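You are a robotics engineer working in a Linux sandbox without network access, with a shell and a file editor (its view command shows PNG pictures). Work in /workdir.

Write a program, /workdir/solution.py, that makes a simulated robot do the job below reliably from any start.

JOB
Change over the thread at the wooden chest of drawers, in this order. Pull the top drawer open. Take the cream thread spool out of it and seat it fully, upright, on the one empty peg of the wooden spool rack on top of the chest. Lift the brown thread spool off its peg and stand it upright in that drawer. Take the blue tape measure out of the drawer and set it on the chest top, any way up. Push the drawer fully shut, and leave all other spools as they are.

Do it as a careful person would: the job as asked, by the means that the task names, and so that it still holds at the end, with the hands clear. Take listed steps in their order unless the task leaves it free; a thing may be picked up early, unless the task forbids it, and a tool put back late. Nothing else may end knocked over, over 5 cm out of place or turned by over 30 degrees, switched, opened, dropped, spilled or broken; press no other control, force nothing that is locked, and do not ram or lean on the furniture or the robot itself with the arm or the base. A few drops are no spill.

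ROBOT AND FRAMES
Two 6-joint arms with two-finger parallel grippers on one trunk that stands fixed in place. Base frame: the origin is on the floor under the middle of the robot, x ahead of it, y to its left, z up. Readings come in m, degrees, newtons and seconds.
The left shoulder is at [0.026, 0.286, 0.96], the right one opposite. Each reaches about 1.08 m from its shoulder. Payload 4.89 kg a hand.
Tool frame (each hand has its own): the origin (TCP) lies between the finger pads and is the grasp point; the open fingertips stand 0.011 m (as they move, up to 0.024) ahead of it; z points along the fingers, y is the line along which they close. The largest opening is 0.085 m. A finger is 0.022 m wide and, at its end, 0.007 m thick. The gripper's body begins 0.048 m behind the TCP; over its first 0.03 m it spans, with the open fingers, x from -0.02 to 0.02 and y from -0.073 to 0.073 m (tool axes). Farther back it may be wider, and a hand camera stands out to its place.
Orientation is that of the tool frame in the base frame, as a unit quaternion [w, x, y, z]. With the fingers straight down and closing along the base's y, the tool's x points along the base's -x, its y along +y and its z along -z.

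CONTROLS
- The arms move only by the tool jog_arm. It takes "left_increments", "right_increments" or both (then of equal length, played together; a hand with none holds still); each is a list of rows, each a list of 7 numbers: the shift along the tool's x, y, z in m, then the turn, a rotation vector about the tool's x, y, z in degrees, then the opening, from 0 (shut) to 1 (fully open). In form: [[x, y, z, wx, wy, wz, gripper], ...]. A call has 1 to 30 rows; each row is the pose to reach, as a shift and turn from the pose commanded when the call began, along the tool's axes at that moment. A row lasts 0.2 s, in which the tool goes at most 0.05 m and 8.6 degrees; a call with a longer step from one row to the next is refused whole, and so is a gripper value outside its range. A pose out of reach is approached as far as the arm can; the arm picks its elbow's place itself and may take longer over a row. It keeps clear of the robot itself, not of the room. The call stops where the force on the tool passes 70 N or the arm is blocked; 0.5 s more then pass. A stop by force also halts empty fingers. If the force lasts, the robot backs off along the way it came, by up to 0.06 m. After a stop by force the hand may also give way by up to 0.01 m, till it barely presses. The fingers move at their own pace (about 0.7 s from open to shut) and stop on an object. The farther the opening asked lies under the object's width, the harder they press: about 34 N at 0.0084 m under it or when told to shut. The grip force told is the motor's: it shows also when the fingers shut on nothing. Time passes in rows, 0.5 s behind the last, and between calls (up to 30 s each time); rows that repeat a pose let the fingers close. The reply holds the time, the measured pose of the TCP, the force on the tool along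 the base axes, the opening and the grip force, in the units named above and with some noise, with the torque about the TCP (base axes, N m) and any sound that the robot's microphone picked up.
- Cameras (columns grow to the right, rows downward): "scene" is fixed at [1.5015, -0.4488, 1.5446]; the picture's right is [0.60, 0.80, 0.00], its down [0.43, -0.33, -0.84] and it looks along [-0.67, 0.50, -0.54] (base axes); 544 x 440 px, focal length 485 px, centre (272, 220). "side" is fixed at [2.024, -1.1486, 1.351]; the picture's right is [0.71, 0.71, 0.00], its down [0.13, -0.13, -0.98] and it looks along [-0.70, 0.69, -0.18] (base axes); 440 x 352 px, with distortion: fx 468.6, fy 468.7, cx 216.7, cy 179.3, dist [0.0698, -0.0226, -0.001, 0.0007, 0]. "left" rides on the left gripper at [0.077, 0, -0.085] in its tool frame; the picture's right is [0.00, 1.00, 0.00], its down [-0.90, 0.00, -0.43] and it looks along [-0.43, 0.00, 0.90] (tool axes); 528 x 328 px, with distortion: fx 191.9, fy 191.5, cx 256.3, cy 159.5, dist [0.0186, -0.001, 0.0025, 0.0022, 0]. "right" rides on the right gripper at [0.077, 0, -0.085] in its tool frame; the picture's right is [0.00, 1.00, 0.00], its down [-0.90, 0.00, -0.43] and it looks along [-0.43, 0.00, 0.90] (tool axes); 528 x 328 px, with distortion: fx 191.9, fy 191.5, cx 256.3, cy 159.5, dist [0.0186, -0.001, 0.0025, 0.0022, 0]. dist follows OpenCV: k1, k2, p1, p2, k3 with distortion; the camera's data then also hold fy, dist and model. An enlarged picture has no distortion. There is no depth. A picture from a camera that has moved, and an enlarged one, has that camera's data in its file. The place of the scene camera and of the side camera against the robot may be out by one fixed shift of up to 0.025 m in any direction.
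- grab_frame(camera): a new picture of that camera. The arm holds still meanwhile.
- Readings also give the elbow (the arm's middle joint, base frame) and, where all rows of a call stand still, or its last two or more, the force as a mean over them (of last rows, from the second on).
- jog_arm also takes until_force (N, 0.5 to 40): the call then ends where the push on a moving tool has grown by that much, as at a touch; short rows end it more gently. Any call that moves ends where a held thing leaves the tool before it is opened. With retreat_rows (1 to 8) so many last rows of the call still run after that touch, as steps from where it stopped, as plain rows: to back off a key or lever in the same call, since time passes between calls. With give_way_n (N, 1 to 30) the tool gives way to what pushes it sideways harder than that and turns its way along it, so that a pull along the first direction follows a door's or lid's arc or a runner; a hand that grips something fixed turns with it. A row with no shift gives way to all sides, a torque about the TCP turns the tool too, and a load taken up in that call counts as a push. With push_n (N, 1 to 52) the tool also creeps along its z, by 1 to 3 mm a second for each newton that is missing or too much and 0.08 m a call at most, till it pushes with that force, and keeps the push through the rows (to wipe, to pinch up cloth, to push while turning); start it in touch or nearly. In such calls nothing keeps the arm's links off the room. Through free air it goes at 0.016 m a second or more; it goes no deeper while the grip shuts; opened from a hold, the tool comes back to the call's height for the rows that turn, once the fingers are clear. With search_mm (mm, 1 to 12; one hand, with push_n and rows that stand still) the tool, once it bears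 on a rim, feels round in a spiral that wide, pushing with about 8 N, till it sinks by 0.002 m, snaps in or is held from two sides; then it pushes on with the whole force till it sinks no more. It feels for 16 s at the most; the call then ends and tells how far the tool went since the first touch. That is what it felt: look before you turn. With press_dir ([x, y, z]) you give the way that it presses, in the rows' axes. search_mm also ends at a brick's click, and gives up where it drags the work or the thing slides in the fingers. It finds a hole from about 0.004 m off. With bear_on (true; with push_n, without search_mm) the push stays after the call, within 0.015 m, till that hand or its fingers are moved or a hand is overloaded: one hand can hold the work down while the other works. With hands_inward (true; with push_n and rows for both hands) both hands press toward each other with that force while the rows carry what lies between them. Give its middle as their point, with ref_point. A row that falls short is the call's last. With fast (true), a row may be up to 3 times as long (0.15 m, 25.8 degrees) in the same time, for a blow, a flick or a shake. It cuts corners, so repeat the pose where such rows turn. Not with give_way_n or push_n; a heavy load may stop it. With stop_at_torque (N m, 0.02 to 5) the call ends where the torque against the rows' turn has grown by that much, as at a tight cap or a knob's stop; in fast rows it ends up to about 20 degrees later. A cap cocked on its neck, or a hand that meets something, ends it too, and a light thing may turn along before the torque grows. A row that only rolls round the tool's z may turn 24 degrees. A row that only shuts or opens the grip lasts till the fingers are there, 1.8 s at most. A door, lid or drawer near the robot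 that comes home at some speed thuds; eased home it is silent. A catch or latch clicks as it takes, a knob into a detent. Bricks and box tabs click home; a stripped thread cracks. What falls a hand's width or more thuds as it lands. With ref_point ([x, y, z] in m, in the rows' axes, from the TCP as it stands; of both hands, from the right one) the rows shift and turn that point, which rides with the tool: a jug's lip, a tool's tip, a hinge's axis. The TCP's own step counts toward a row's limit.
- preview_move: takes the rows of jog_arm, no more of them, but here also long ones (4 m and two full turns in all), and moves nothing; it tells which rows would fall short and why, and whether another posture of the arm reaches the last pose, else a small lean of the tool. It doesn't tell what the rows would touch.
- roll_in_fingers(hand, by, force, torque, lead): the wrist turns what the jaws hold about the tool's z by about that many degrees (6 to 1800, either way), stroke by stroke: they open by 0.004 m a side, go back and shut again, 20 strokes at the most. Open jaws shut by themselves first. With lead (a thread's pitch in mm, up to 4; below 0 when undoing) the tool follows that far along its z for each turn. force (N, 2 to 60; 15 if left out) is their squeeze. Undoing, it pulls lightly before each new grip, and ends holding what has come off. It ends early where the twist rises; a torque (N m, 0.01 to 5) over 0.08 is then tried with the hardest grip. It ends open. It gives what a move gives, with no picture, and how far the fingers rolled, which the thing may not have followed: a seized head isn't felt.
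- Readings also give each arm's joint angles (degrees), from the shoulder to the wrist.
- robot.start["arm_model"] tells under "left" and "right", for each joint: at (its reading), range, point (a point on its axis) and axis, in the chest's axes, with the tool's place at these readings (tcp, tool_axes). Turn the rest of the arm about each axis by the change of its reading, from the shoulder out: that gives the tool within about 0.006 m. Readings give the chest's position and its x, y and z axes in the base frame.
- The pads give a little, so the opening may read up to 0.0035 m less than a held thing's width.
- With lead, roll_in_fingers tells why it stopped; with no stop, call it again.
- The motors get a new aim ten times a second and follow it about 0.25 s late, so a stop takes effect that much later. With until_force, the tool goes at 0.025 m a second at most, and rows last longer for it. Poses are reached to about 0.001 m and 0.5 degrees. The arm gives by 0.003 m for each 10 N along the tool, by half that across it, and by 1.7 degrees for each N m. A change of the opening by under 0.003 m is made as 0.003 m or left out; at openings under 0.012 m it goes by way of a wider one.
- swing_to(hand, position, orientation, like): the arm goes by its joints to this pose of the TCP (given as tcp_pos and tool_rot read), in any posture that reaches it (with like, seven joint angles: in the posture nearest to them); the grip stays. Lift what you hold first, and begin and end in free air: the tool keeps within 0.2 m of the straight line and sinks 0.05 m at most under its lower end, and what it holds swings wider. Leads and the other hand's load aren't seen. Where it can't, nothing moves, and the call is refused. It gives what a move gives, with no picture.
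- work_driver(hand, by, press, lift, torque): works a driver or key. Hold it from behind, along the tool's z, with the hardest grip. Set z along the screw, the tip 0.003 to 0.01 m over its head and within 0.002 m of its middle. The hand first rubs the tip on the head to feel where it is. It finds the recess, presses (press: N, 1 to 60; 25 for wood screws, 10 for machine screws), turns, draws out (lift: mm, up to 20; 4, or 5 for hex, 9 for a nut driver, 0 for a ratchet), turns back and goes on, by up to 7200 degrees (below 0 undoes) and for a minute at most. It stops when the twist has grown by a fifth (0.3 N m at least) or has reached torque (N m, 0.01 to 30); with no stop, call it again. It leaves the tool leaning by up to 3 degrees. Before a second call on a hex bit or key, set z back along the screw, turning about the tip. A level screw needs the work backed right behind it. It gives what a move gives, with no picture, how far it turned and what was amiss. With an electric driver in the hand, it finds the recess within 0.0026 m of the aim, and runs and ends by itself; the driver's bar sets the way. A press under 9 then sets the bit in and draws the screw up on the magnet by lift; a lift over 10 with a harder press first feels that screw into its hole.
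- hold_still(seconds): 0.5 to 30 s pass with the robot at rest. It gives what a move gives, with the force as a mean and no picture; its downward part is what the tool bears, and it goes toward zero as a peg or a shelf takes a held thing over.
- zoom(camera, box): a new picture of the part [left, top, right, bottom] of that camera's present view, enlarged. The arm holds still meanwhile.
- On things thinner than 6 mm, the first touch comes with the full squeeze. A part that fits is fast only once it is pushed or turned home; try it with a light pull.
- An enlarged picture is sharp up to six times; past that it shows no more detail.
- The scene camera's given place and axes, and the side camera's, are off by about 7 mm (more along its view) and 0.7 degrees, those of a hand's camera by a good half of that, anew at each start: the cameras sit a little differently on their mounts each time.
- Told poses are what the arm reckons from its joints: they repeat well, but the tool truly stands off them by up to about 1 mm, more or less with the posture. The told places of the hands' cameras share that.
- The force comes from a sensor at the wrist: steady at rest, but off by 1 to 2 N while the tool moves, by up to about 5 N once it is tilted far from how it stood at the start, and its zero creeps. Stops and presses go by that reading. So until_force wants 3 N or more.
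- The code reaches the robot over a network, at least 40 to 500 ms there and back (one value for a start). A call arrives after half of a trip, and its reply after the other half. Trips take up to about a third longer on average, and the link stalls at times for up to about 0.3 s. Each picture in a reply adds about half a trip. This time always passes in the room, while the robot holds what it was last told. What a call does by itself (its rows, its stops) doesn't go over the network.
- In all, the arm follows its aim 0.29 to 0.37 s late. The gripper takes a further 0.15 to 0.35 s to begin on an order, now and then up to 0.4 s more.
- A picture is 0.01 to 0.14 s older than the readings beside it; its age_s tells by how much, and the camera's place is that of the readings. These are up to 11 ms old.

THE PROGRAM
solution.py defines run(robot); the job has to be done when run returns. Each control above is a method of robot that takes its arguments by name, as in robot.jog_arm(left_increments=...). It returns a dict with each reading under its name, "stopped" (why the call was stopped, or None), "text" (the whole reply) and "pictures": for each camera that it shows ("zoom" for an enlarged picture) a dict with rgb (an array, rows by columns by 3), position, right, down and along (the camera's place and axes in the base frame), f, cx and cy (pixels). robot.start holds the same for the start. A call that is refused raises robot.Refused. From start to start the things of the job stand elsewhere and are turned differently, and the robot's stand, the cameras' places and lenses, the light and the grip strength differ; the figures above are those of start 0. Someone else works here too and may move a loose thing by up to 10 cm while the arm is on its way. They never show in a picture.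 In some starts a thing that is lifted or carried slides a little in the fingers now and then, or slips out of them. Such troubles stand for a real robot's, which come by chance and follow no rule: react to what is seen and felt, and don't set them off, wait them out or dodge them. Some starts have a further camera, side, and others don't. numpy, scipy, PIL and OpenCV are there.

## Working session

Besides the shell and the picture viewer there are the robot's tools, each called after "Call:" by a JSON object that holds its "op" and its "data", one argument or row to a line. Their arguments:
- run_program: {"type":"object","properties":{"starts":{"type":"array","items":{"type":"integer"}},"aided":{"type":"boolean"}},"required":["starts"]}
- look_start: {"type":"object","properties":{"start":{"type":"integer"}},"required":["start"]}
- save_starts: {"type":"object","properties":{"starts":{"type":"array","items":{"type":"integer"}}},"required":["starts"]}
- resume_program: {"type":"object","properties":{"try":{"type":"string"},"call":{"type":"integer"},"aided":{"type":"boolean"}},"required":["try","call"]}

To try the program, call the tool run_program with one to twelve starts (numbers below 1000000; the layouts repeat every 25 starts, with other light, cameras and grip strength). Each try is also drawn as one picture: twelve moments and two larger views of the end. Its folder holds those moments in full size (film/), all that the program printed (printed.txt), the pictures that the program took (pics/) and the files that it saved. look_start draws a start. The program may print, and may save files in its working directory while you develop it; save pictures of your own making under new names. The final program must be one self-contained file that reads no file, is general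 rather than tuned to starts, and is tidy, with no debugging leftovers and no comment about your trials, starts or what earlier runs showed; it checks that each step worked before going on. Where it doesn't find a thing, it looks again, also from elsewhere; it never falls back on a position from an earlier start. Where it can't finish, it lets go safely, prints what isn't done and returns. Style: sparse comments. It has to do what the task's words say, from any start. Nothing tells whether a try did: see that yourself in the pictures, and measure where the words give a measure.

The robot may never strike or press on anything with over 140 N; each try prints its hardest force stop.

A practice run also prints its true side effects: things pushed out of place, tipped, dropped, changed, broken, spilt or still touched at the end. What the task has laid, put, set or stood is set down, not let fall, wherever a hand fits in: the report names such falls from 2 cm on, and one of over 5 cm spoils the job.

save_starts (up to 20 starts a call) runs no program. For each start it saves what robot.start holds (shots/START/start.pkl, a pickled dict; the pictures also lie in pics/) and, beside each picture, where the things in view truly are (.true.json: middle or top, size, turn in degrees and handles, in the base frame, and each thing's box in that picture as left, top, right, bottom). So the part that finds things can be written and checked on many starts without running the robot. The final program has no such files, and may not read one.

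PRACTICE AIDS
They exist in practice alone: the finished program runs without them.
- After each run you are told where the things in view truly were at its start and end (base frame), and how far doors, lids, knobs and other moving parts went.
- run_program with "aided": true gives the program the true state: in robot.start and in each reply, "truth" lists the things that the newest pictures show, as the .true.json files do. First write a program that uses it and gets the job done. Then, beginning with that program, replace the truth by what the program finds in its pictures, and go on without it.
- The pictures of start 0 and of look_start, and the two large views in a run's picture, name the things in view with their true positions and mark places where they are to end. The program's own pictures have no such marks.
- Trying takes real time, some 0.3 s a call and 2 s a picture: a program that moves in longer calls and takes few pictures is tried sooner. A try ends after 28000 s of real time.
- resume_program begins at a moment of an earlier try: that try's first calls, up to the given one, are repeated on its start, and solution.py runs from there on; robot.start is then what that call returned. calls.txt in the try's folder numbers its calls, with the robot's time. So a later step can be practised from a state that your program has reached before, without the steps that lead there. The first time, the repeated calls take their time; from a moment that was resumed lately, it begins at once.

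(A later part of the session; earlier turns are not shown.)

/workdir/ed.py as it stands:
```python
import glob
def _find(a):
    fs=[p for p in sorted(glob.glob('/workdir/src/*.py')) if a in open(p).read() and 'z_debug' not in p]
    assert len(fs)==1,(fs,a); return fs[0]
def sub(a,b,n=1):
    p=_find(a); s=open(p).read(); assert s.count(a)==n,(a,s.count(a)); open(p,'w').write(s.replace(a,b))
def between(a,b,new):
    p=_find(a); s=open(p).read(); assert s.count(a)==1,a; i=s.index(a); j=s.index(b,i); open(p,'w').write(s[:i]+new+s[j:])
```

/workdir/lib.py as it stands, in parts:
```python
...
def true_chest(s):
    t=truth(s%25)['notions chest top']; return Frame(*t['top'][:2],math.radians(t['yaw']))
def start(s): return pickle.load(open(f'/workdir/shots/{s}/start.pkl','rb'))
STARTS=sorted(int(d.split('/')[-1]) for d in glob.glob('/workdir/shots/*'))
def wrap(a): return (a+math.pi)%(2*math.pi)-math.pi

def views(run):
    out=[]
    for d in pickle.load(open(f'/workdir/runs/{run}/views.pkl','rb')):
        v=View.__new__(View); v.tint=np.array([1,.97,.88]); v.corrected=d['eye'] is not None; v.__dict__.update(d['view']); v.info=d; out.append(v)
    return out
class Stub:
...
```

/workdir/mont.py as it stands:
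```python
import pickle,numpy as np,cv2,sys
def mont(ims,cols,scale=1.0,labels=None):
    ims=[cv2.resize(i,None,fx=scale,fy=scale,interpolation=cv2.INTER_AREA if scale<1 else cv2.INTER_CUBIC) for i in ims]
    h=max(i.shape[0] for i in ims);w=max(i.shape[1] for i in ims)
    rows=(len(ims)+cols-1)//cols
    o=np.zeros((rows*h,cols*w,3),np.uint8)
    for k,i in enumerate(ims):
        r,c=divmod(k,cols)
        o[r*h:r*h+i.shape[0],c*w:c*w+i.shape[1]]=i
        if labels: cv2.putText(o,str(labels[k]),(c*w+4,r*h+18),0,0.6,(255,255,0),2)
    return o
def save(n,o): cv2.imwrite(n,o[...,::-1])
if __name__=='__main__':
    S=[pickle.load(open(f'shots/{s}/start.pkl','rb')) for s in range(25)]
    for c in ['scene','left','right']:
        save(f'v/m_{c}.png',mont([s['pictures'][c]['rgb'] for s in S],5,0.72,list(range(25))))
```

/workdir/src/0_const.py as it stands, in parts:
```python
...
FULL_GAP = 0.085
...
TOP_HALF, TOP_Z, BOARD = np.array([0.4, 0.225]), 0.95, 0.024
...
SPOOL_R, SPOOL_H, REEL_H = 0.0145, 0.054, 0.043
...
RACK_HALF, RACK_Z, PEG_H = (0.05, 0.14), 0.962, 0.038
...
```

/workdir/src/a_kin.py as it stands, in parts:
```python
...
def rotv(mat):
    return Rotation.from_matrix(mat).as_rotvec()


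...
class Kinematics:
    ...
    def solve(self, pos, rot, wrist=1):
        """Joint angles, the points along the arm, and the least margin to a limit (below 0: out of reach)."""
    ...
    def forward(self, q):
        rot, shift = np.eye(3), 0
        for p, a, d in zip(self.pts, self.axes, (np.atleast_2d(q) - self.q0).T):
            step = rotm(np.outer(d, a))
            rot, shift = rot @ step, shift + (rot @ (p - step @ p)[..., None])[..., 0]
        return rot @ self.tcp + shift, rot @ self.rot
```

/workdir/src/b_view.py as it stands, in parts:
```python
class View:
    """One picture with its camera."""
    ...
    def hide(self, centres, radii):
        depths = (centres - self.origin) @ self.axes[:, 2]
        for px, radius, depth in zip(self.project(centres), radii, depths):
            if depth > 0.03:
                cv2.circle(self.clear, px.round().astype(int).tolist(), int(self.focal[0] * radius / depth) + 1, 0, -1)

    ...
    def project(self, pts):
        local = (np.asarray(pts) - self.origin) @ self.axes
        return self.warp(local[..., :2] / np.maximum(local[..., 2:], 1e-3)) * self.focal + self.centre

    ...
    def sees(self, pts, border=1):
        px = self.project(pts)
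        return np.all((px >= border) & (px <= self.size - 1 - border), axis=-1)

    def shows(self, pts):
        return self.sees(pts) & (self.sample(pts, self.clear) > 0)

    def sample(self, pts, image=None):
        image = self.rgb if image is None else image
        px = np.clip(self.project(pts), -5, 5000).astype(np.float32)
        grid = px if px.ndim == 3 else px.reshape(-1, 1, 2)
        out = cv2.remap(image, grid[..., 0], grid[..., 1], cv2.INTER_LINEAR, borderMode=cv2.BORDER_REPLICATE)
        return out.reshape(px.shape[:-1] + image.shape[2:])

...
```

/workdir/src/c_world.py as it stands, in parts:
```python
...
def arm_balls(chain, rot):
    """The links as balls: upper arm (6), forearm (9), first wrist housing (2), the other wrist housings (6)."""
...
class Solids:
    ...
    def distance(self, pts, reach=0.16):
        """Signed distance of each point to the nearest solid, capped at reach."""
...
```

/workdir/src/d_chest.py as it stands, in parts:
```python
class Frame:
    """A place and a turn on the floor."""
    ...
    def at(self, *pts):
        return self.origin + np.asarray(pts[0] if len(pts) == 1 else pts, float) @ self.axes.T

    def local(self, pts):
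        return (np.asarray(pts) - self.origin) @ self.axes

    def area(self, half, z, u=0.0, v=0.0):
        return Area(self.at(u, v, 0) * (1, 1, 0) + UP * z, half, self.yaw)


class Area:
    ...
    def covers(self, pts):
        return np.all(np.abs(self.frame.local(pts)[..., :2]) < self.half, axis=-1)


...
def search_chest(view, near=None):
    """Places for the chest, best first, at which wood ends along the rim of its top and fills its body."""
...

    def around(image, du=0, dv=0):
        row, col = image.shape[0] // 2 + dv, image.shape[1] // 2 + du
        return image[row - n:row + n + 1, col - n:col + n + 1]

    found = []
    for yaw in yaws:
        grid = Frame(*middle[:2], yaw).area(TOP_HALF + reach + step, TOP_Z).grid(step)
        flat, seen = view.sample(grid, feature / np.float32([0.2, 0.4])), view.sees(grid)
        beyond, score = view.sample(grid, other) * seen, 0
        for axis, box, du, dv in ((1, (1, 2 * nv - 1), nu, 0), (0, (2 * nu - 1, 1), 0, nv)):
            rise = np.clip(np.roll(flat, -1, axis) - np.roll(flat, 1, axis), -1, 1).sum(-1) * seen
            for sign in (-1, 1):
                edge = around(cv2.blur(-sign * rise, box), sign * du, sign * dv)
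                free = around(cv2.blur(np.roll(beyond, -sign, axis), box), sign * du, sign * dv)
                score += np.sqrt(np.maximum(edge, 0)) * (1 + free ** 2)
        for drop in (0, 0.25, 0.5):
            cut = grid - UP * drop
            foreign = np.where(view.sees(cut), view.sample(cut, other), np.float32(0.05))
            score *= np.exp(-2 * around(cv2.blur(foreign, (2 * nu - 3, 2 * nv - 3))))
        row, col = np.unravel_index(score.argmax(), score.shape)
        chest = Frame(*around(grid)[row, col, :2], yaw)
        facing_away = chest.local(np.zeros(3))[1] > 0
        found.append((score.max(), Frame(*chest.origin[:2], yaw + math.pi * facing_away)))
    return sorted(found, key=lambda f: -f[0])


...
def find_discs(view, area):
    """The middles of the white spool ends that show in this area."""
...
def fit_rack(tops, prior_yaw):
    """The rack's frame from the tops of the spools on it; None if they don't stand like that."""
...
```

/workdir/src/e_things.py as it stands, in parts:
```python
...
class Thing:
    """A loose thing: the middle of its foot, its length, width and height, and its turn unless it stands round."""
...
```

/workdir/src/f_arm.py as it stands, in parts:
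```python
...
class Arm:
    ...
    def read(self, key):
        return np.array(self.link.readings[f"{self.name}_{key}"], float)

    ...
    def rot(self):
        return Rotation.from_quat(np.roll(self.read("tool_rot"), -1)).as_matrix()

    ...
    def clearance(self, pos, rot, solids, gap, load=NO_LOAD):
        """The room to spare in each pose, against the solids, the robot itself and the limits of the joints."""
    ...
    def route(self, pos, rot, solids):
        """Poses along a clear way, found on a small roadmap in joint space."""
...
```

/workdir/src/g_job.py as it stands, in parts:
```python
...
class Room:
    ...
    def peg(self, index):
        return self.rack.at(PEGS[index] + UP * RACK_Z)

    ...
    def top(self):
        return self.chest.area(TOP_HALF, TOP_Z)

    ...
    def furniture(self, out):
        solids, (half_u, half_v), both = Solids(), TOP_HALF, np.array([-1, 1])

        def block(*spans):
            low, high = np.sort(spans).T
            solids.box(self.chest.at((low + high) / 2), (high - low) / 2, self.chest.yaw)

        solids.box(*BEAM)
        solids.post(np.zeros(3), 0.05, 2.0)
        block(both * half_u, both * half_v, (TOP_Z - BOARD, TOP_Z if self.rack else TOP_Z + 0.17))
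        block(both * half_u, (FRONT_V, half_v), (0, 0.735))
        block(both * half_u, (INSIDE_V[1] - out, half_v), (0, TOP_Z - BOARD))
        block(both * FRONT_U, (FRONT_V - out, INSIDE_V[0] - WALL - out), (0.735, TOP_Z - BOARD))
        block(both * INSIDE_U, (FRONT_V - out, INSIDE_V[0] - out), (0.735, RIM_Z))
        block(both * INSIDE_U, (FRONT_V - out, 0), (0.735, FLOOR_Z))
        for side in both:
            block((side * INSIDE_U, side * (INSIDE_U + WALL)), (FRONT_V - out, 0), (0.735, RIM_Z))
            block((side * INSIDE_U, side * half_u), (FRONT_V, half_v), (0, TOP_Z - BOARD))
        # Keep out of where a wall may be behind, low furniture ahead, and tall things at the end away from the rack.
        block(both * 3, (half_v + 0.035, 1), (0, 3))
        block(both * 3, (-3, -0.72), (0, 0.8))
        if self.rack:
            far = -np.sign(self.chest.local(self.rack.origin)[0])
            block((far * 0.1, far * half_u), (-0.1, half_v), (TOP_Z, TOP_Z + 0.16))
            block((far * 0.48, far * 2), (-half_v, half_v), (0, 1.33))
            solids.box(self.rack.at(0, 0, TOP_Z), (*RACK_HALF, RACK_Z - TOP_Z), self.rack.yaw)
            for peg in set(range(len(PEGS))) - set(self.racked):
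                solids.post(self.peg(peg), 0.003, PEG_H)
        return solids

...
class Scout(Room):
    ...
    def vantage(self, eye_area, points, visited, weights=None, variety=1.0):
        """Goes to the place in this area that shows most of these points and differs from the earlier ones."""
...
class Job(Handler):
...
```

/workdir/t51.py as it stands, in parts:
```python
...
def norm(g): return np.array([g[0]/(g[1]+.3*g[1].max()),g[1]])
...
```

```bash
cd /workdir; cat > t63.py <<'E'
from lib import *
import sys
rows=[]
for s in STARTS:
    st=start(s); T=true_chest(s)
    view=View(st['pictures']['scene'])
    places=search_chest(view)
    rack=fit_rack(find_discs(view, places[0][1].area(TOP_HALF+0.3,RACK_Z+SPOOL_H)),places[0][1].yaw)
    def bears(c): return rack and c.area(TOP_HALF,0).covers(rack.origin) and abs(math.sin(rack.yaw-c.yaw))<0.12
    c=max(places,key=lambda p:p[0]*(1.3 if bears(p[1]) else 1))[1]
    good=[p[0] for p in places if abs(wrap(p[1].yaw-T.yaw))<0.1 and np.linalg.norm(p[1].origin-T.origin)<0.08]
    bad=[p[0] for p in places if abs(wrap(p[1].yaw-T.yaw))>0.3 or np.linalg.norm(p[1].origin-T.origin)>0.12]
    print(s,s%25,'err',T.local(c.origin)[:2],round(math.degrees(wrap(c.yaw-T.yaw)),1),'good/bad',round(max(good or [0])/max(bad),2),'rack',rack and (T.local(rack.origin)[:2],round(math.degrees((rack.yaw-T.yaw+math.pi/2)%math.pi-math.pi/2),1)), 'side' in st['pictures'],flush=True)
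E
time python3 t63.py
```

```text
0 0 err [-0.0603  0.0393] -2.5 good/bad 1.0 rack (array([-0.2932, -0.0548]), 1.3) True
1 1 err [-0.0067 -0.0312] 0.0 good/bad 2.91 rack (array([-0.2469, -0.1128]), -0.0) True
2 2 err [-0.0451 -0.007 ] 0.0 good/bad 1.57 rack (array([-0.2806, -0.0908]), 0.2) True
3 3 err [-0.0134  0.0165] 0.0 good/bad 1.32 rack (array([-0.262 , -0.0649]), -0.6) True
4 4 err [-0.011  0.023] 0.0 good/bad 1.65 rack (array([-0.2647, -0.0673]), -0.1) True
5 5 err [-0.0159  0.0108] 0.0 good/bad 2.36 rack (array([-0.2686, -0.0763]), 0.2) True
6 6 err [-0.0235 -0.0147] -2.5 good/bad 1.48 rack (array([-0.2679, -0.0931]), -0.0) True
7 7 err [-0.017   0.0174] -2.5 good/bad 1.19 rack (array([-0.251 , -0.0693]), -0.1) True
8 8 err [-0.016  -0.0114] 0.0 good/bad 1.59 rack (array([-0.2636, -0.0971]), 0.7) True
9 9 err [0.0144 0.0131] 0.0 good/bad 1.39 rack (array([-0.2362, -0.0745]), 0.6) True
10 10 err [-0.0036  0.0105] 0.0 good/bad 1.43 rack (array([-0.2491, -0.0746]), 0.3) True
11 11 err [-0.0067 -0.0297] 0.0 good/bad 2.11 rack (array([-0.256 , -0.1085]), -0.2) True
12 12 err [0.0087 0.0355] 0.0 good/bad 1.53 rack (array([-0.2504, -0.0536]), 0.1) True
13 13 err [-0.0296  0.018 ] 0.0 good/bad 1.62 rack (array([-0.2747, -0.0689]), 1.0) True
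14 14 err [-0.0134 -0.0388] 0.0 good/bad 1.6 rack (array([-0.2588, -0.1199]), 1.1) True
15 15 err [0.0213 0.0272] -2.5 good/bad 1.17 rack (array([-0.2247, -0.0706]), -0.2) True
16 16 err [-0.0016  0.0341] 0.0 good/bad 1.98 rack (array([-0.2496, -0.0606]), 0.3) True
17 17 err [-0.042  -0.0284] 0.0 good/bad 1.45 rack (array([-0.2792, -0.104 ]), 0.4) True
18 18 err [ 0.0454 -0.0261] 0.0 good/bad 2.0 rack (array([-0.2097, -0.1164]), -0.1) True
19 19 err [0.0138 0.0027] 0.0 good/bad 1.46 rack (array([-0.2414, -0.0869]), 0.1) True
20 20 err [-0.0034  0.0079] 0.0 good/bad 2.21 rack (array([-0.2523, -0.0818]), 0.7) True
21 21 err [-0.0057  0.027 ] 0.0 good/bad 1.49 rack (array([-0.2531, -0.061 ]), 0.6) True
22 22 err [ 0.0104 -0.0072] 0.0 good/bad 1.31 rack (array([-0.2322, -0.0837]), 0.2) True
23 23 err [0.0147 0.0162] 0.0 good/bad 1.99 rack (array([-0.2385, -0.0685]), -0.6) True
24 24 err [ 0.0021 -0.0135] 0.0 good/bad 1.55 rack (array([-0.2443, -0.0947]), -0.0) True
25 0 err [ 0.0041 -0.0163] 0.0 good/bad 1.72 rack (array([-0.2407, -0.087 ]), -0.8) True
26 1 err [-0.0045  0.0487] 0.0 good/bad 1.06 rack (array([-0.2536, -0.0352]), -0.9) True
30 5 err [-0.0105 -0.019 ] 0.0 good/bad 2.74 rack (array([-0.2526, -0.1061]), -0.6) True
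31 6 err [0.0109 0.0089] 0.0 good/bad 2.63 rack (array([-0.2382, -0.0755]), 0.1) True
33 8 err [-0.0066  0.0685] 0.0 good/bad 1.89 rack (array([-0.2604, -0.0233]), 0.1) True
38 13 err [0.0146 0.0084] 0.0 good/bad 1.76 rack (array([-0.2351, -0.0848]), -0.2) True
43 18 err [0.0194 0.0135] 0.0 good/bad 1.64 rack (array([-0.2345, -0.0088]), -0.8) True
44 19 err [-0.0025  0.0181] 0.0 good/bad 1.74 rack (array([-0.2541, -0.0698]), 0.1) True
46 21 err [-0.0128 -0.0243] 0.0 good/bad 1.78 rack (array([-0.265 , -0.1011]), -0.5) True
48 23 err [0.0067 0.0145] 0.0 good/bad 1.75 rack (array([-0.2445, -0.0721]), 0.1) True
49 24 err [-0.0163  0.0003] 0.0 good/bad 1.73 rack (array([-0.2588, -0.0886]), -0.0) True
52 2 err [-0.015  -0.0068] 0.0 good/bad 1.55 rack (array([-0.2573, -0.0856]), -0.3) True
55 5 err [ 0.0217 -0.0095] 0.0 good/bad 1.77 rack (array([-0.2327, -0.0912]), -0.7) True
56 6 err [0.014  0.0108] 0.0 good/bad 1.23 rack (array([-0.2377, -0.0648]), -0.8) True
61 11 err [-0.0147  0.0099] 0.0 good/bad 2.44 rack (array([-0.2649, -0.0684]), 0.0) True
63 13 err [0.0152 0.0307] 2.5 good/bad 1.99 rack (array([-0.2326, -0.0632]), 0.5) True
68 18 err [-0.0076  0.0107] 0.0 good/bad 2.1 rack (array([-0.2512, -0.0694]), 0.3) True
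74 24 err [-0.0061  0.0143] 0.0 good/bad 1.32 rack (array([-0.2542, -0.076 ]), -0.5) True
81 6 err [-0.0361 -0.038 ] 0.0 good/bad 1.36 rack (array([-0.2827, -0.1102]), 0.7) True
99 24 err [ 0.0037 -0.0118] 0.0 good/bad 1.48 rack (array([-0.2509, -0.0943]), -0.2) True
100 0 err [-0.0489  0.0119] 0.0 good/bad 1.53 rack (array([-0.2924, -0.069 ]), 0.9) True
101 1 err [-0.0153  0.0065] 0.0 good/bad 2.14 rack (array([-0.2604, -0.0772]), -0.2) True
102 2 err [-0.0307  0.0111] 0.0 good/bad 1.55 rack (array([-0.2793, -0.0717]), 0.4) True
103 3 err [-0.0177 -0.0046] 0.0 good/bad 2.49 rack (array([-0.259 , -0.0838]), -0.2) True
104 4 err [-0.0064  0.0275] 0.0 good/bad 1.75 rack (array([-0.248 , -0.0665]), 0.2) True
105 5 err [0.0158 0.0306] 0.0 good/bad 1.51 rack (array([-0.2451, -0.054 ]), -0.2) True
106 6 err [-0.0211  0.0238] 2.5 good/bad 1.26 rack (array([-0.2766, -0.075 ]), 1.1) True
107 7 err [-0.0158  0.0211] 0.0 good/bad 1.7 rack (array([-0.2649, -0.0709]), 1.1) True
112 12 err [ 0.0045 -0.0013] 0.0 good/bad 1.33 rack (array([-0.2415, -0.0778]), 0.2) True
113 13 err [-0.0146  0.0227] 0.0 good/bad 1.98 rack (array([-0.2648, -0.0672]), 0.0) True
114 14 err [-0.1716 -0.156 ] 90.0 good/bad 0.68 rack (array([-0.2478, -0.0647]), 0.3) True
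115 15 err [-0.0217 -0.0017] 0.0 good/bad 1.47 rack (array([-0.2624, -0.0793]), 1.1) True
116 16 err [-0.0162  0.0238] 0.0 good/bad 1.77 rack (array([-0.2629, -0.0623]), 0.3) True
117 17 err [-0.004  -0.0017] 0.0 good/bad 2.64 rack (array([-0.2544, -0.0975]), 0.4) True
118 18 err [-0.0067 -0.0317] 0.0 good/bad 2.44 rack (array([-0.2594, -0.1102]), -0.4) True
119 19 err [0.0148 0.0197] 0.0 good/bad 1.53 rack (array([-0.2468, -0.0616]), -1.1) True
120 20 err [-0.0106  0.0239] 0.0 good/bad 1.48 rack (array([-0.263 , -0.0684]), 0.4) True
121 21 err [-0.009  -0.0007] 0.0 good/bad 2.33 rack (array([-0.2569, -0.0801]), -0.2) True
122 22 err [0.0122 0.0121] 0.0 good/bad 1.57 rack (array([-0.2377, -0.0671]), -0.3) True
123 23 err [0.0137 0.0101] 0.0 good/bad 1.99 rack (array([-0.2406, -0.0822]), 0.3) True
1000 0 err [-0.0304  0.0227] 0.0 good/bad 2.1 rack (array([-0.2785, -0.0611]), 0.2) True
1001 1 err [0.0168 0.0126] 0.0 good/bad 1.47 rack (array([-0.2252, -0.0739]), 0.4) True
1002 2 err [ 0.001  -0.0158] 0.0 good/bad 1.42 rack (array([-0.2388, -0.099 ]), -0.3) True
1003 3 err [-0.0223  0.0133] 0.0 good/bad 1.41 rack (array([-0.2633, -0.069 ]), -0.5) True
1004 4 err [ 0.0015 -0.0053] 0.0 good/bad 1.47 rack (array([-0.239 , -0.0885]), -0.2) True
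1005 5 err [-0.004   0.0122] 0.0 good/bad 2.09 rack (array([-0.2562, -0.0777]), 1.0) True
1006 6 err [-0.0032  0.0099] 0.0 good/bad 1.35 rack (array([-0.2449, -0.0718]), 0.5) True
1007 7 err [-0.0031 -0.0371] 0.0 good/bad 1.47 rack (array([-0.2501, -0.1066]), -0.8) True
1008 8 err [0.0225 0.0007] 0.0 good/bad 2.57 rack (array([-0.2241, -0.081 ]), -0.3) True
1009 9 err [ 0.0047 -0.0124] 0.0 good/bad 1.17 rack (array([-0.2393, -0.0965]), 0.3) True
1010 10 err [0.0172 0.0245] 0.0 good/bad 1.23 rack (array([-0.2361, -0.0631]), -0.2) True
1011 11 err [ 0.0132 -0.0194] 0.0 good/bad 1.78 rack (array([-0.239 , -0.0857]), -1.2) True
1012 12 err [-0.0269  0.0106] 0.0 good/bad 1.76 rack (array([-0.2654, -0.0699]), 0.8) True
1013 13 err [0.0194 0.0116] 0.0 good/bad 2.57 rack (array([-0.2344, -0.0789]), -0.2) True
1014 14 err [0.0082 0.0801] 0.0 good/bad 0.0 rack (array([-0.2246, -0.0136]), -0.7) True
1015 15 err [-0.0171  0.0179] 0.0 good/bad 1.53 rack (array([-0.2612, -0.0751]), -0.0) True
1016 16 err [-0.1642 -0.1703] 90.0 good/bad 0.72 rack (array([-0.2464, -0.0811]), -0.3) True
1017 17 err [-0.0054 -0.0035] 0.0 good/bad 1.79 rack (array([-0.2521, -0.088 ]), 0.3) True
1018 18 err [-0.0246  0.0013] 2.5 good/bad 1.82 rack (array([-0.2722, -0.0829]), 0.7) True
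1019 19 err [-0.0072 -0.028 ] 0.0 good/bad 2.83 rack (array([-0.2534, -0.1053]), -0.3) True
1020 20 err [0.0005 0.0289] 0.0 good/bad 1.06 rack (array([-0.2397, -0.0533]), -0.9) True
1021 21 err [-0.0014  0.031 ] 0.0 good/bad 2.06 rack (array([-0.2488, -0.0604]), 0.5) True
1022 22 err [-0.003   0.0778] 0.0 good/bad 1.24 rack (array([-0.2611, -0.0149]), -0.5) True
1023 23 err [0.0082 0.0333] 0.0 good/bad 2.43 rack (array([-0.2402, -0.0619]), 0.1) True
1024 24 err [0.0194 0.03  ] 0.0 good/bad 1.22 rack (array([-0.2329, -0.0574]), 0.0) True
1025 0 err [-0.011  -0.0187] 0.0 good/bad 2.72 rack (array([-0.266 , -0.1052]), 0.2) True
1026 1 err [-0.013  0.023] -2.5 good/bad 1.6 rack (array([-0.2558, -0.0621]), -0.7) True
1027 2 err [0.0074 0.016 ] 0.0 good/bad 1.53 rack (array([-0.2459, -0.0745]), -0.1) True
1028 3 err [-0.0047  0.0146] 0.0 good/bad 1.44 rack (array([-0.2465, -0.0732]), -0.7) True
1029 4 err [-0.0006 -0.0089] 0.0 good/bad 1.54 rack (array([-0.2458, -0.0931]), 0.1) True
1030 5 err [-0.011   0.0141] 0.0 good/bad 1.74 rack (array([-0.268 , -0.0782]), 0.4) True
1031 6 err [ 0.005  -0.0012] 0.0 good/bad 1.55 rack (array([-0.2361, -0.0818]), 0.3) True
1032 7 err [-0.0085  0.0394] 0.0 good/bad 1.17 rack (array([-0.2577, -0.0506]), -0.1) True
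1033 8 err [-0.0089 -0.0032] 0.0 good/bad 3.08 rack (array([-0.2631, -0.0821]), 0.3) True
1034 9 err [0.0425 0.0317] 0.0 good/bad 1.19 rack (array([-0.2102, -0.0608]), -0.3) True
1035 10 err [ 0.009  -0.0228] 0.0 good/bad 0.99 rack (array([-0.237 , -0.1029]), -0.0) True
1036 11 err [-0.0386 -0.0172] 0.0 good/bad 1.92 rack (array([-0.2809, -0.0956]), 0.2) True
1037 12 err [-0.0101  0.0454] 0.0 good/bad 1.37 rack (array([-0.2514, -0.0485]), -0.4) True
1038 13 err [ 0.0035 -0.0092] 0.0 good/bad 2.16 rack (array([-0.2522, -0.0895]), 0.6) True
1039 14 err [ 0.018  -0.0256] 0.0 good/bad 1.22 rack (array([-0.2264, -0.0987]), -0.8) True
real	6m12.911s
user	5m47.913s
sys	0m25.457s
```

```bash
cd /workdir; cat > t64.py <<'E'
from lib import *
def dbg(*a): print(*a)
for s,c in ((118,(0.8933,0.2633,0)),(123,(0.9137,0.3051,0))):
    j=Job(Stub(start(s))); j.chest=Frame(*c); arm=j.arm=j.arms[0]
    print(s,'home',arm.pos,np.degrees(arm.joints),'other',j.arms[1].pos)
    rack=Frame(*j.chest.at(-.253,-.08,0)[:2],0)
    points = np.r_[j.top().points(0.1), rack.area(RACK_HALF, RACK_Z).points(0.05)]
    def trav(pos,rot,solids):
        q,ch,m=arm.kin.solve(pos,rot); print('goal',pos,rot[:,2],rot[:,0],np.degrees(q),m)
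        p,r=arm.kin.forward(q); print('fk',p-pos,np.degrees(np.linalg.norm(rotv(r[0]@rot.T))))
        qq=np.linspace(arm.joints,q[0],30); p,r=arm.kin.forward(qq)
        print(arm.clearance(p,r,solids,FULL_GAP)); print(arm.kin.solve(p,r)[2]); print(np.degrees(arm.kin.solve(p,r)[0]-qq).round(0)[::3])
        print(np.degrees(arm.kin.limits))
    arm.travel=trav
    j.vantage(j.chest.area((0.55, 0.2), TOP_Z + 0.5, v=-0.2), points, [])
E
python3 t64.py; grep -n "joint" runs/025_start123/calls.txt | head; cat runs/025_start123/calls.txt | cut -c1-300
```

```text
118 home [0.4412 0.1744 1.2216] [15.6 -6.8 84.8 78.  90.  15.6] other [ 0.3698 -0.1176  1.2584]
goal [0.3584 0.2574 1.336 ] [ 0.7077 -0.2932 -0.6428] [ 0.5939 -0.246   0.766 ] [[-22.9917 -51.2946 110.3071  98.8909  56.8872 146.8142]] [0.4919]
fk [[0.0001 0.0001 0.    ]] 0.0019578793529247186
[0.0165 0.0149 0.0138 0.0132 0.0132 0.0137 0.0147 0.0162 0.0183 0.0208 0.0239 0.0227 0.0182 0.0142 0.0107 0.0078 0.0055 0.0036 0.0024 0.0016 0.0013 0.0015 0.0022 0.0034 0.005  0.0071 0.0096 0.0124
 0.0157 0.0193]
[1.3799 1.3671 1.3517 1.3364 1.321  1.3057 1.2904 1.275  1.2597 1.2443 1.229  1.2137 1.1983 1.183  1.1648 1.138  1.1112 1.0845 1.0577 1.0309 1.0041 0.9774 0.9506 0.9238 0.887  0.8081 0.7292 0.6503
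 0.5715 0.4926]
[[ 0.  0. -0. -0. -0.  0.]
 [ 0.  0. -0. -0.  0.  0.]
 [ 0.  0. -0.  0.  0.  0.]
 [ 0.  0. -0.  0.  0.  0.]
 [ 0.  0. -0.  0.  0.  0.]
 [ 0.  0. -0.  0.  0.  0.]
 [-0.  0. -0.  0. -0. -0.]
 [-0.  0. -0.  0. -0. -0.]
 [-0.  0. -0. -0. -0. -0.]
 [-0.  0. -0. -0. -0. -0.]]
[[-170.  170.]
 [ -95.  112.]
 [   2.  164.]
 [ -66.  273.]
 [-170.  170.]
 [-175.  175.]]
123 home [0.4297 0.2009 1.2557] [12.5 -8.9 81.3 72.5 90.  12.5] other [ 0.4506 -0.1487  1.2077]
goal [0.3785 0.2651 1.336 ] [ 0.7077 -0.2932 -0.6428] [ 0.5939 -0.246   0.766 ] [[-22.508  -48.4723 110.2696 101.9167  57.2009 147.2645]] [0.4841]
fk [[ 0.     -0.0001  0.0001]] 0.0002697456227354782
[0.0485 0.0496 0.05   0.05   0.05   0.05   0.05   0.05   0.05   0.05   0.05   0.05   0.05   0.05   0.0488 0.0463 0.0444 0.0428 0.0416 0.0408 0.0404 0.0404 0.0407 0.0414 0.0424 0.0438 0.0454 0.0474
 0.0496 0.05  ]
[1.3187 1.3361 1.3536 1.371  1.3737 1.3562 1.3388 1.3214 1.304  1.2866 1.2647 1.2409 1.2171 1.1933 1.1695 1.1457 1.1219 1.0981 1.0743 1.0505 1.0267 1.0029 0.9791 0.9553 0.8889 0.8078 0.7266 0.6455
 0.5644 0.4833]
[[ 0. -0.  0. -0.  0.  0.]
 [ 0. -0.  0.  0.  0.  0.]
 [ 0.  0. -0.  0.  0.  0.]
 [ 0.  0. -0.  0.  0.  0.]
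 [ 0.  0. -0.  0.  0.  0.]
 [ 0.  0. -0.  0.  0.  0.]
 [ 0.  0. -0.  0.  0.  0.]
 [ 0.  0. -0.  0.  0.  0.]
 [ 0.  0. -0.  0.  0.  0.]
 [ 0.  0. -0.  0.  0.  0.]]
[[-170.  170.]
 [ -95.  112.]
 [   2.  164.]
 [ -66.  273.]
 [-170.  170.]
 [-175.  175.]]
1 0.2 s grab_frame
2 9.4 s jog_arm
3 13.1 s jog_arm
4 13.3 s grab_frame
5 13.9 s zoom
6 14.2 s zoom
```

```bash
cd /workdir; cat > t65.py <<'E'
from lib import *
def dbg(*a): print(*a)
s=123
j=Job(Stub(start(s))); j.chest=Frame(0.8892,0.2918,math.radians(2)); arm=j.arm=j.arms[0]
j.rack=Frame(0.6496,0.2035,math.radians(.41)); j.racked={p:Thing(j.peg(p)) for p in range(10)}
v=views('025_start123')[0].info
q=arm.kin.solve(v['pos'],v['rot'])[0][0]
print(v['pos'],np.degrees(q))
r=j.link.readings; r['left_tcp_pos']=v['pos']; r['left_tool_rot']=np.roll(Rotation.from_matrix(v['rot']).as_quat(),1); r['left_joint angles']=np.insert(np.degrees(q),2,0)
solids=j.solids()
print(arm.clearance(arm.pos,arm.rot,solids,FULL_GAP))
try: arm.route(*arm.home,solids); print('ok')
except Trouble as t: print(t)
E
python3 t65.py; cat runs/025_start123/printed.txt; python3 - <<'E'
import json
print(open('/workdir/runs/025_start123/pics/000_left.json').read()[:600])
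E
ls runs/025_start123/pics
```

```text
[0.3787 0.2644 1.3362] [-21.9823 -48.2785 110.2256 102.2672  57.6061 147.9486]
[0.0103]
no clear way for the left arm
find chest: no clear way for the left arm
find chest: no clear way for the left arm
find chest: no clear way for the left arm
find chest: no clear way for the left arm
find chest: no clear way for the left arm
find chest: no clear way for the left arm
stand clear: no clear way for the left arm
stand clear: no clear way for the left arm
stand clear: no clear way for the left arm
Not done: find the chest; find the empty peg and the brown spool; open the top drawer; seat the cream spool; stand the brown spool in the drawer; set the tape measure on the top; put right what a fall may have upset in the drawer; shut the drawer; take the hands clear
{"position": [0.3528, 0.2004, 1.3414], "right": [-0.0007, 1.0, 0.0004], "down": [0.9025, 0.0004, 0.4306], "along": [0.4306, 0.0007, -0.9025], "f": 191.9, "cx": 256.3, "cy": 159.5, "fy": 191.5, "dist": [0.0186, -0.001, 0.0025, 0.0022, 0], "model": "radial", "age_s": 0.043}
000_left.json
000_left.png
000_right.json
000_right.png
000_scene.json
000_scene.png
000_side.json
000_side.png
001_scene.json
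001_scene.png
005_left.json
005_left.png
006_zoom.json
006_zoom.png
007_zoom.json
007_zoom.png
```

View /workdir/runs/025_start123/film.png

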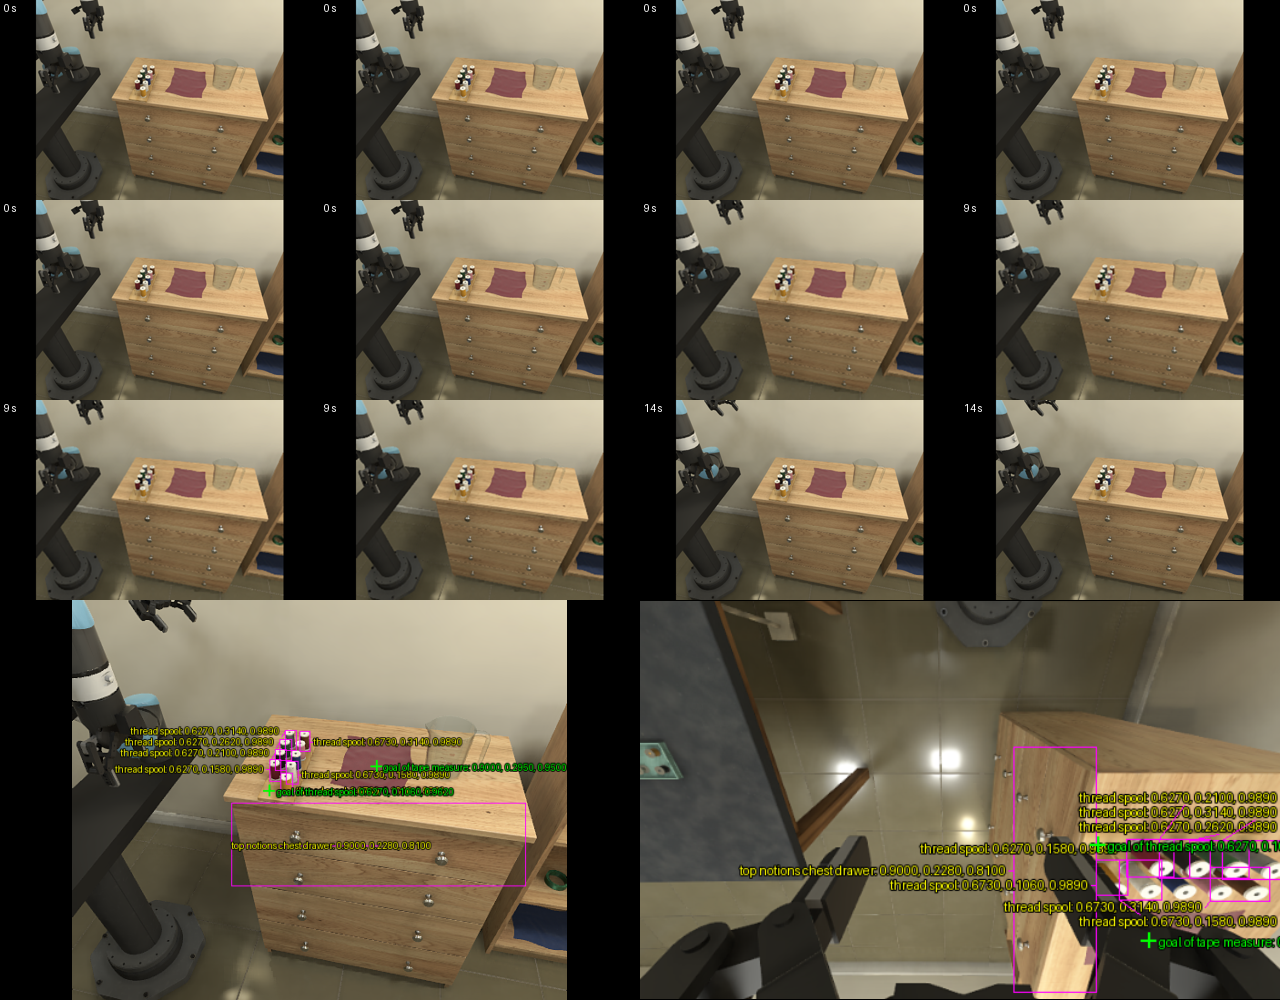

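```bash
cd /workdir; cat > t66.py <<'E'
from lib import *
for s,c in ((118,(0.8933,0.2633,0)),(123,(0.8892,0.2918,math.radians(2)))):
    j=Job(Stub(start(s))); j.chest=Frame(*c); arm=j.arm=j.arms[0]
    q=np.radians([-22,-48.3,110.2,102.3,57.6,147.9]); qq=np.linspace(arm.joints,q,12); p,r=arm.kin.forward(qq)
    links,radii=arm_balls(arm.kin.solve(p,r)[1],r)
    print(s,arm.clearance(p,r,j.solids(),FULL_GAP))
    print('  links vs solids',(j.solids().distance(links[:,2:])-radii[2:]-0.015).min(1),' max y',(links[...,1]+radii).max(1))
ims=[]
for s in (123,118,0,5):
    v=View(start(s)['pictures']['left']); T=true_chest(s); im=cv2.resize(v.rgb,None,fx=2,fy=2,interpolation=cv2.INTER_CUBIC).copy()
    for d,col in ((0.035,(255,0,0)),(0.1,(0,255,0)),(0.2,(0,0,255))):
        for u in np.arange(-1.2,-0.3,0.05):
            px=v.project(T.at(u,0.225+d,0))*2+.5; cv2.circle(im,px.round().astype(int).tolist(),1,col,-1)
    ims.append(im[:400,400:1000])
save(np.vstack([np.hstack(ims[:2]),np.hstack(ims[2:])]),'v/a.png') if False else cv2.imwrite('v/a.png',np.vstack([np.hstack(ims[:2]),np.hstack(ims[2:])])[...,::-1])
E
python3 t66.py; grep -h "\] chest F" runs/023*/log.txt runs/025*/log.txt | awk '{print $(NF-1),$NF}' | tr '\n' ' '
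```

```text
118 [ 0.0165  0.0137  0.0142  0.0179  0.0249  0.0145  0.0059  0.0007 -0.0012 -0.0002  0.0037  0.0102]
  links vs solids [ 0.0165  0.0137  0.0142  0.0179  0.0249  0.0145  0.0059  0.0007 -0.0012 -0.0002  0.0037  0.0102]  max y [0.4918 0.4946 0.4941 0.4904 0.4834 0.4938 0.5024 0.5076 0.5095 0.5085 0.5046 0.4981]
123 [0.0132 0.0116 0.0129 0.0171 0.0241 0.0155 0.0081 0.0036 0.0017 0.0024 0.0053 0.0104]
  links vs solids [0.0132 0.0116 0.0129 0.0171 0.0241 0.0155 0.0081 0.0036 0.0017 0.0024 0.0053 0.0104]  max y [0.4925 0.4931 0.4909 0.4858 0.4891 0.4984 0.5048 0.5084 0.5093 0.5078 0.504  0.4982]
[66, 179] [145, 226] [126, 230] [125, 242] [131, 264] [103, 178] [127, 245] [116, 235] [97, 172] [116, 193] [124, 230] [98, 172] [127, 252] [85, 155] [16, 49] [119, 203] [128, 224] [124, 281] [60, 175] [128, 216] [56, 188] [105, 205] 
```

View /workdir/v/a.png

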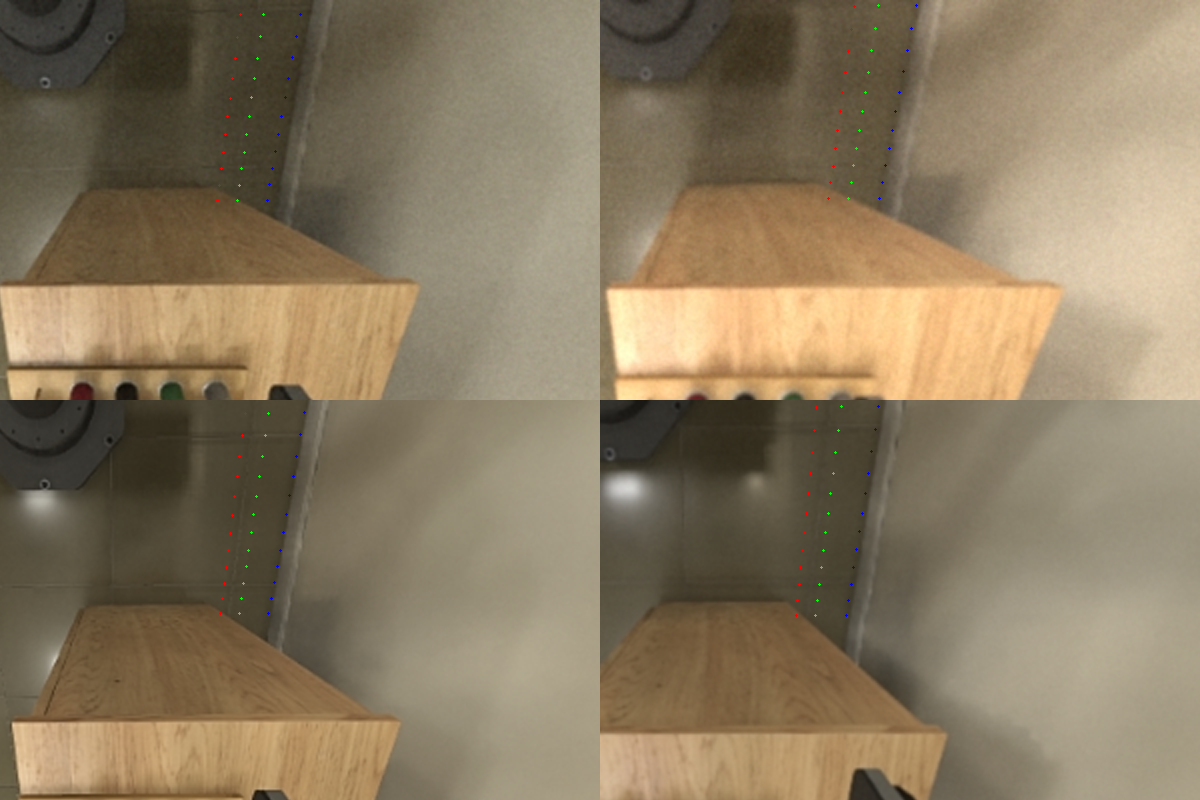

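```bash
cd /workdir; cat > t67.py <<'E'
from lib import *
ims=[]
for s in (114,1,9,24,8,13):
    v=View(start(s)['pictures']['scene']); T=true_chest(s); im=v.rgb.copy()
    for d,col in ((0.035,(255,0,0)),(0.1,(0,255,0)),(0.2,(0,0,255))):
        for u in np.arange(-1.5,1.5,0.05):
            px=v.project(T.at(u,0.225+d,0)); cv2.circle(im,px.round().astype(int).tolist(),1,col,-1)
    ims.append(cv2.resize(im,(544,440)))
cv2.imwrite('v/a.png',np.vstack([np.hstack(ims[:3]),np.hstack(ims[3:])])[...,::-1])
E
python3 t67.py; grep -h "\] chest F" runs/01*/log.txt runs/02[0-4]*/log.txt | awk '{print $(NF-1),$NF}' | tr -d '[],' | sort -n | head -8;  grep -h "\] chest F" runs/01*/log.txt runs/02[0-4]*/log.txt | awk '{print $NF,$(NF-1)}' | tr -d '[],' | sort -n | head -8
```

```text
66 179
68 173
68 228
70 129
77 270
78 172
78 215
80 160
120 87
129 70
143 85
155 83
155 84
158 82
160 80
160 86
```

View /workdir/v/a.png

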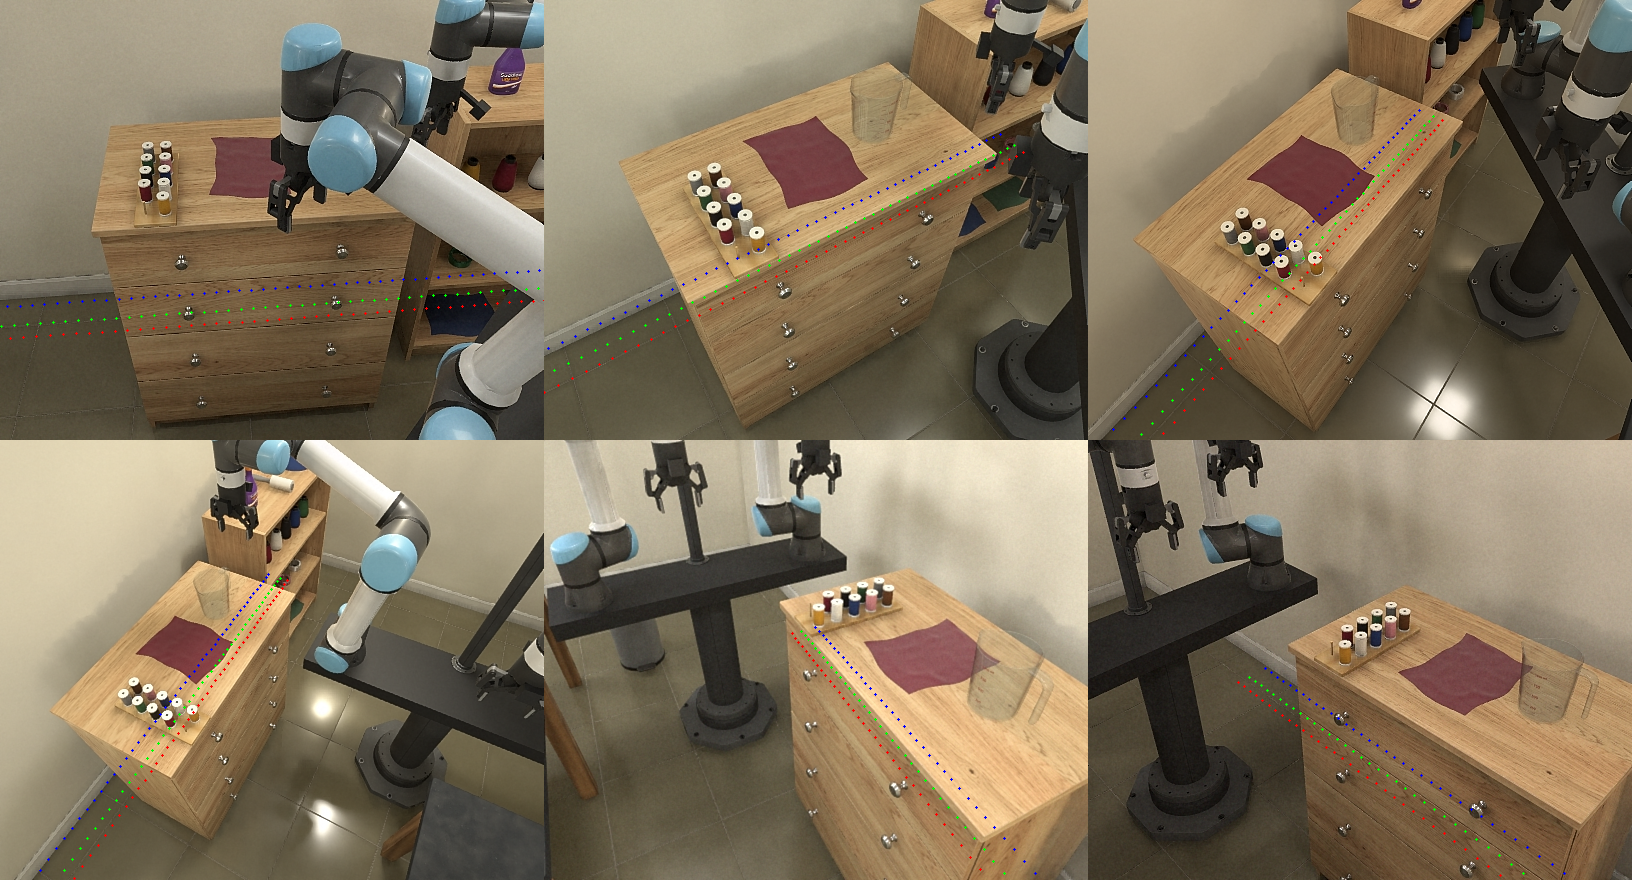

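```bash
cd /workdir; cp -r src old/src_v6; cat > e8.py <<'E'
from ed import *
sub('block(both * 3, (half_v + 0.035, 1), (0, 3))','block(both * 3, (half_v + 0.13, 1), (0, 3))')
sub('''feature / np.float32([0.2, 0.4])), view.sees(grid)''','''feature / np.float32([0.2, 0.4])), view.shows(grid)''')
sub('''np.where(view.sees(cut), view.sample(cut, other), np.float32(0.05))''','''np.where(view.shows(cut), view.sample(cut, other), np.float32(0.05))''')
E
python3 e8.py; cat > t63.py <<'E'
from lib import *
import sys
for s in [x for x in STARTS if x%2==int(sys.argv[1])]:
    st=start(s); T=true_chest(s); j=Job(Stub(st))
    view=View(st['pictures']['scene'])
    for arm in j.arms: view.hide(arm.parked[0],arm.parked[1]+0.015)
    places=search_chest(view)
    rack=fit_rack(find_discs(view, places[0][1].area(TOP_HALF+0.3,RACK_Z+SPOOL_H)),places[0][1].yaw)
    def bears(c): return rack and c.area(TOP_HALF,0).covers(rack.origin) and abs(math.sin(rack.yaw-c.yaw))<0.05
    c=max(places,key=lambda p:p[0]*(3 if bears(p[1]) else 1))[1]
    good=[p[0] for p in places if abs(wrap(p[1].yaw-T.yaw))<0.1 and np.linalg.norm(p[1].origin-T.origin)<0.09]
    bad=[p[0] for p in places if abs(wrap(p[1].yaw-T.yaw))>0.3 or np.linalg.norm(p[1].origin-T.origin)>0.13]
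    print(s,s%25,'err',T.local(c.origin)[:2],round(math.degrees(wrap(c.yaw-T.yaw)),1),'good/bad',round(max(good or [0])/max(bad),2),'rack',rack and c.local(rack.origin)[:2],flush=True)
E
(OMP_NUM_THREADS=1 python3 t63.py 0 > /tmp/a0 & OMP_NUM_THREADS=1 python3 t63.py 1 > /tmp/a1; wait); cat /tmp/a0 /tmp/a1 | awk '{for(i=1;i<=NF;i++) if($i=="good/bad") print $(i+1), $0}' | sort -n | head -24; grep -c None /tmp/a0 /tmp/a1
```

```text
0.83 1016 16 err [0.0108 0.0047] 0.0 good/bad 0.83 rack [-0.2571 -0.0858]
0.99 1020 20 err [0.0108 0.027 ] -2.5 good/bad 0.99 rack [-0.2468 -0.0912]
1.0 0 0 err [-0.0581  0.0445] 0.0 good/bad 1.0 rack [-0.2351 -0.0993]
1.06 26 1 err [-0.0045  0.0487] 0.0 good/bad 1.06 rack [-0.249  -0.0838]
1.07 1010 10 err [0.0047 0.0245] 0.0 good/bad 1.07 rack [-0.2408 -0.0875]
1.11 114 14 err [0.0034 0.019 ] 0.0 good/bad 1.11 rack [-0.2513 -0.0837]
1.13 1014 14 err [0.0082 0.0801] 0.0 good/bad 1.13 rack [-0.2328 -0.0937]
1.13 1024 24 err [0.0069 0.03  ] 0.0 good/bad 1.13 rack [-0.2398 -0.0874]
1.16 22 22 err [ 0.0104 -0.0072] 0.0 good/bad 1.16 rack [-0.2426 -0.0764]
1.17 15 15 err [0.0213 0.0272] -2.5 good/bad 1.17 rack [-0.2415 -0.1084]
1.19 7 7 err [-0.017   0.0174] -2.5 good/bad 1.19 rack [-0.2299 -0.0968]
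1.21 1035 10 err [ 0.009  -0.0228] 0.0 good/bad 1.21 rack [-0.246  -0.0801]
1.23 106 6 err [-0.0211  0.0238] 2.5 good/bad 1.23 rack [-0.2596 -0.0875]
1.23 56 6 err [0.014  0.0108] 0.0 good/bad 1.23 rack [-0.2517 -0.0756]
1.27 1002 2 err [ 0.001  -0.0158] 0.0 good/bad 1.27 rack [-0.2398 -0.0833]
1.28 10 10 err [-0.0036  0.0105] 0.0 good/bad 1.28 rack [-0.2454 -0.0851]
1.31 1034 9 err [0.0425 0.0317] 0.0 good/bad 1.31 rack [-0.2527 -0.0925]
1.32 1009 9 err [ 0.0047 -0.0124] 0.0 good/bad 1.32 rack [-0.244  -0.0841]
1.32 3 3 err [-0.0134  0.0165] 0.0 good/bad 1.32 rack [-0.2486 -0.0815]
1.32 74 24 err [-0.0061  0.0143] 0.0 good/bad 1.32 rack [-0.2481 -0.0903]
1.33 1022 22 err [-0.003   0.0778] 0.0 good/bad 1.33 rack [-0.2581 -0.0927]
1.35 1006 6 err [-0.0032  0.0099] 0.0 good/bad 1.35 rack [-0.2417 -0.0817]
1.37 1037 12 err [-0.0101  0.0454] 0.0 good/bad 1.37 rack [-0.2412 -0.0939]
1.37 81 6 err [-0.0361 -0.038 ] 0.0 good/bad 1.37 rack [-0.2466 -0.0721]
/tmp/a0:0
/tmp/a1:0
```

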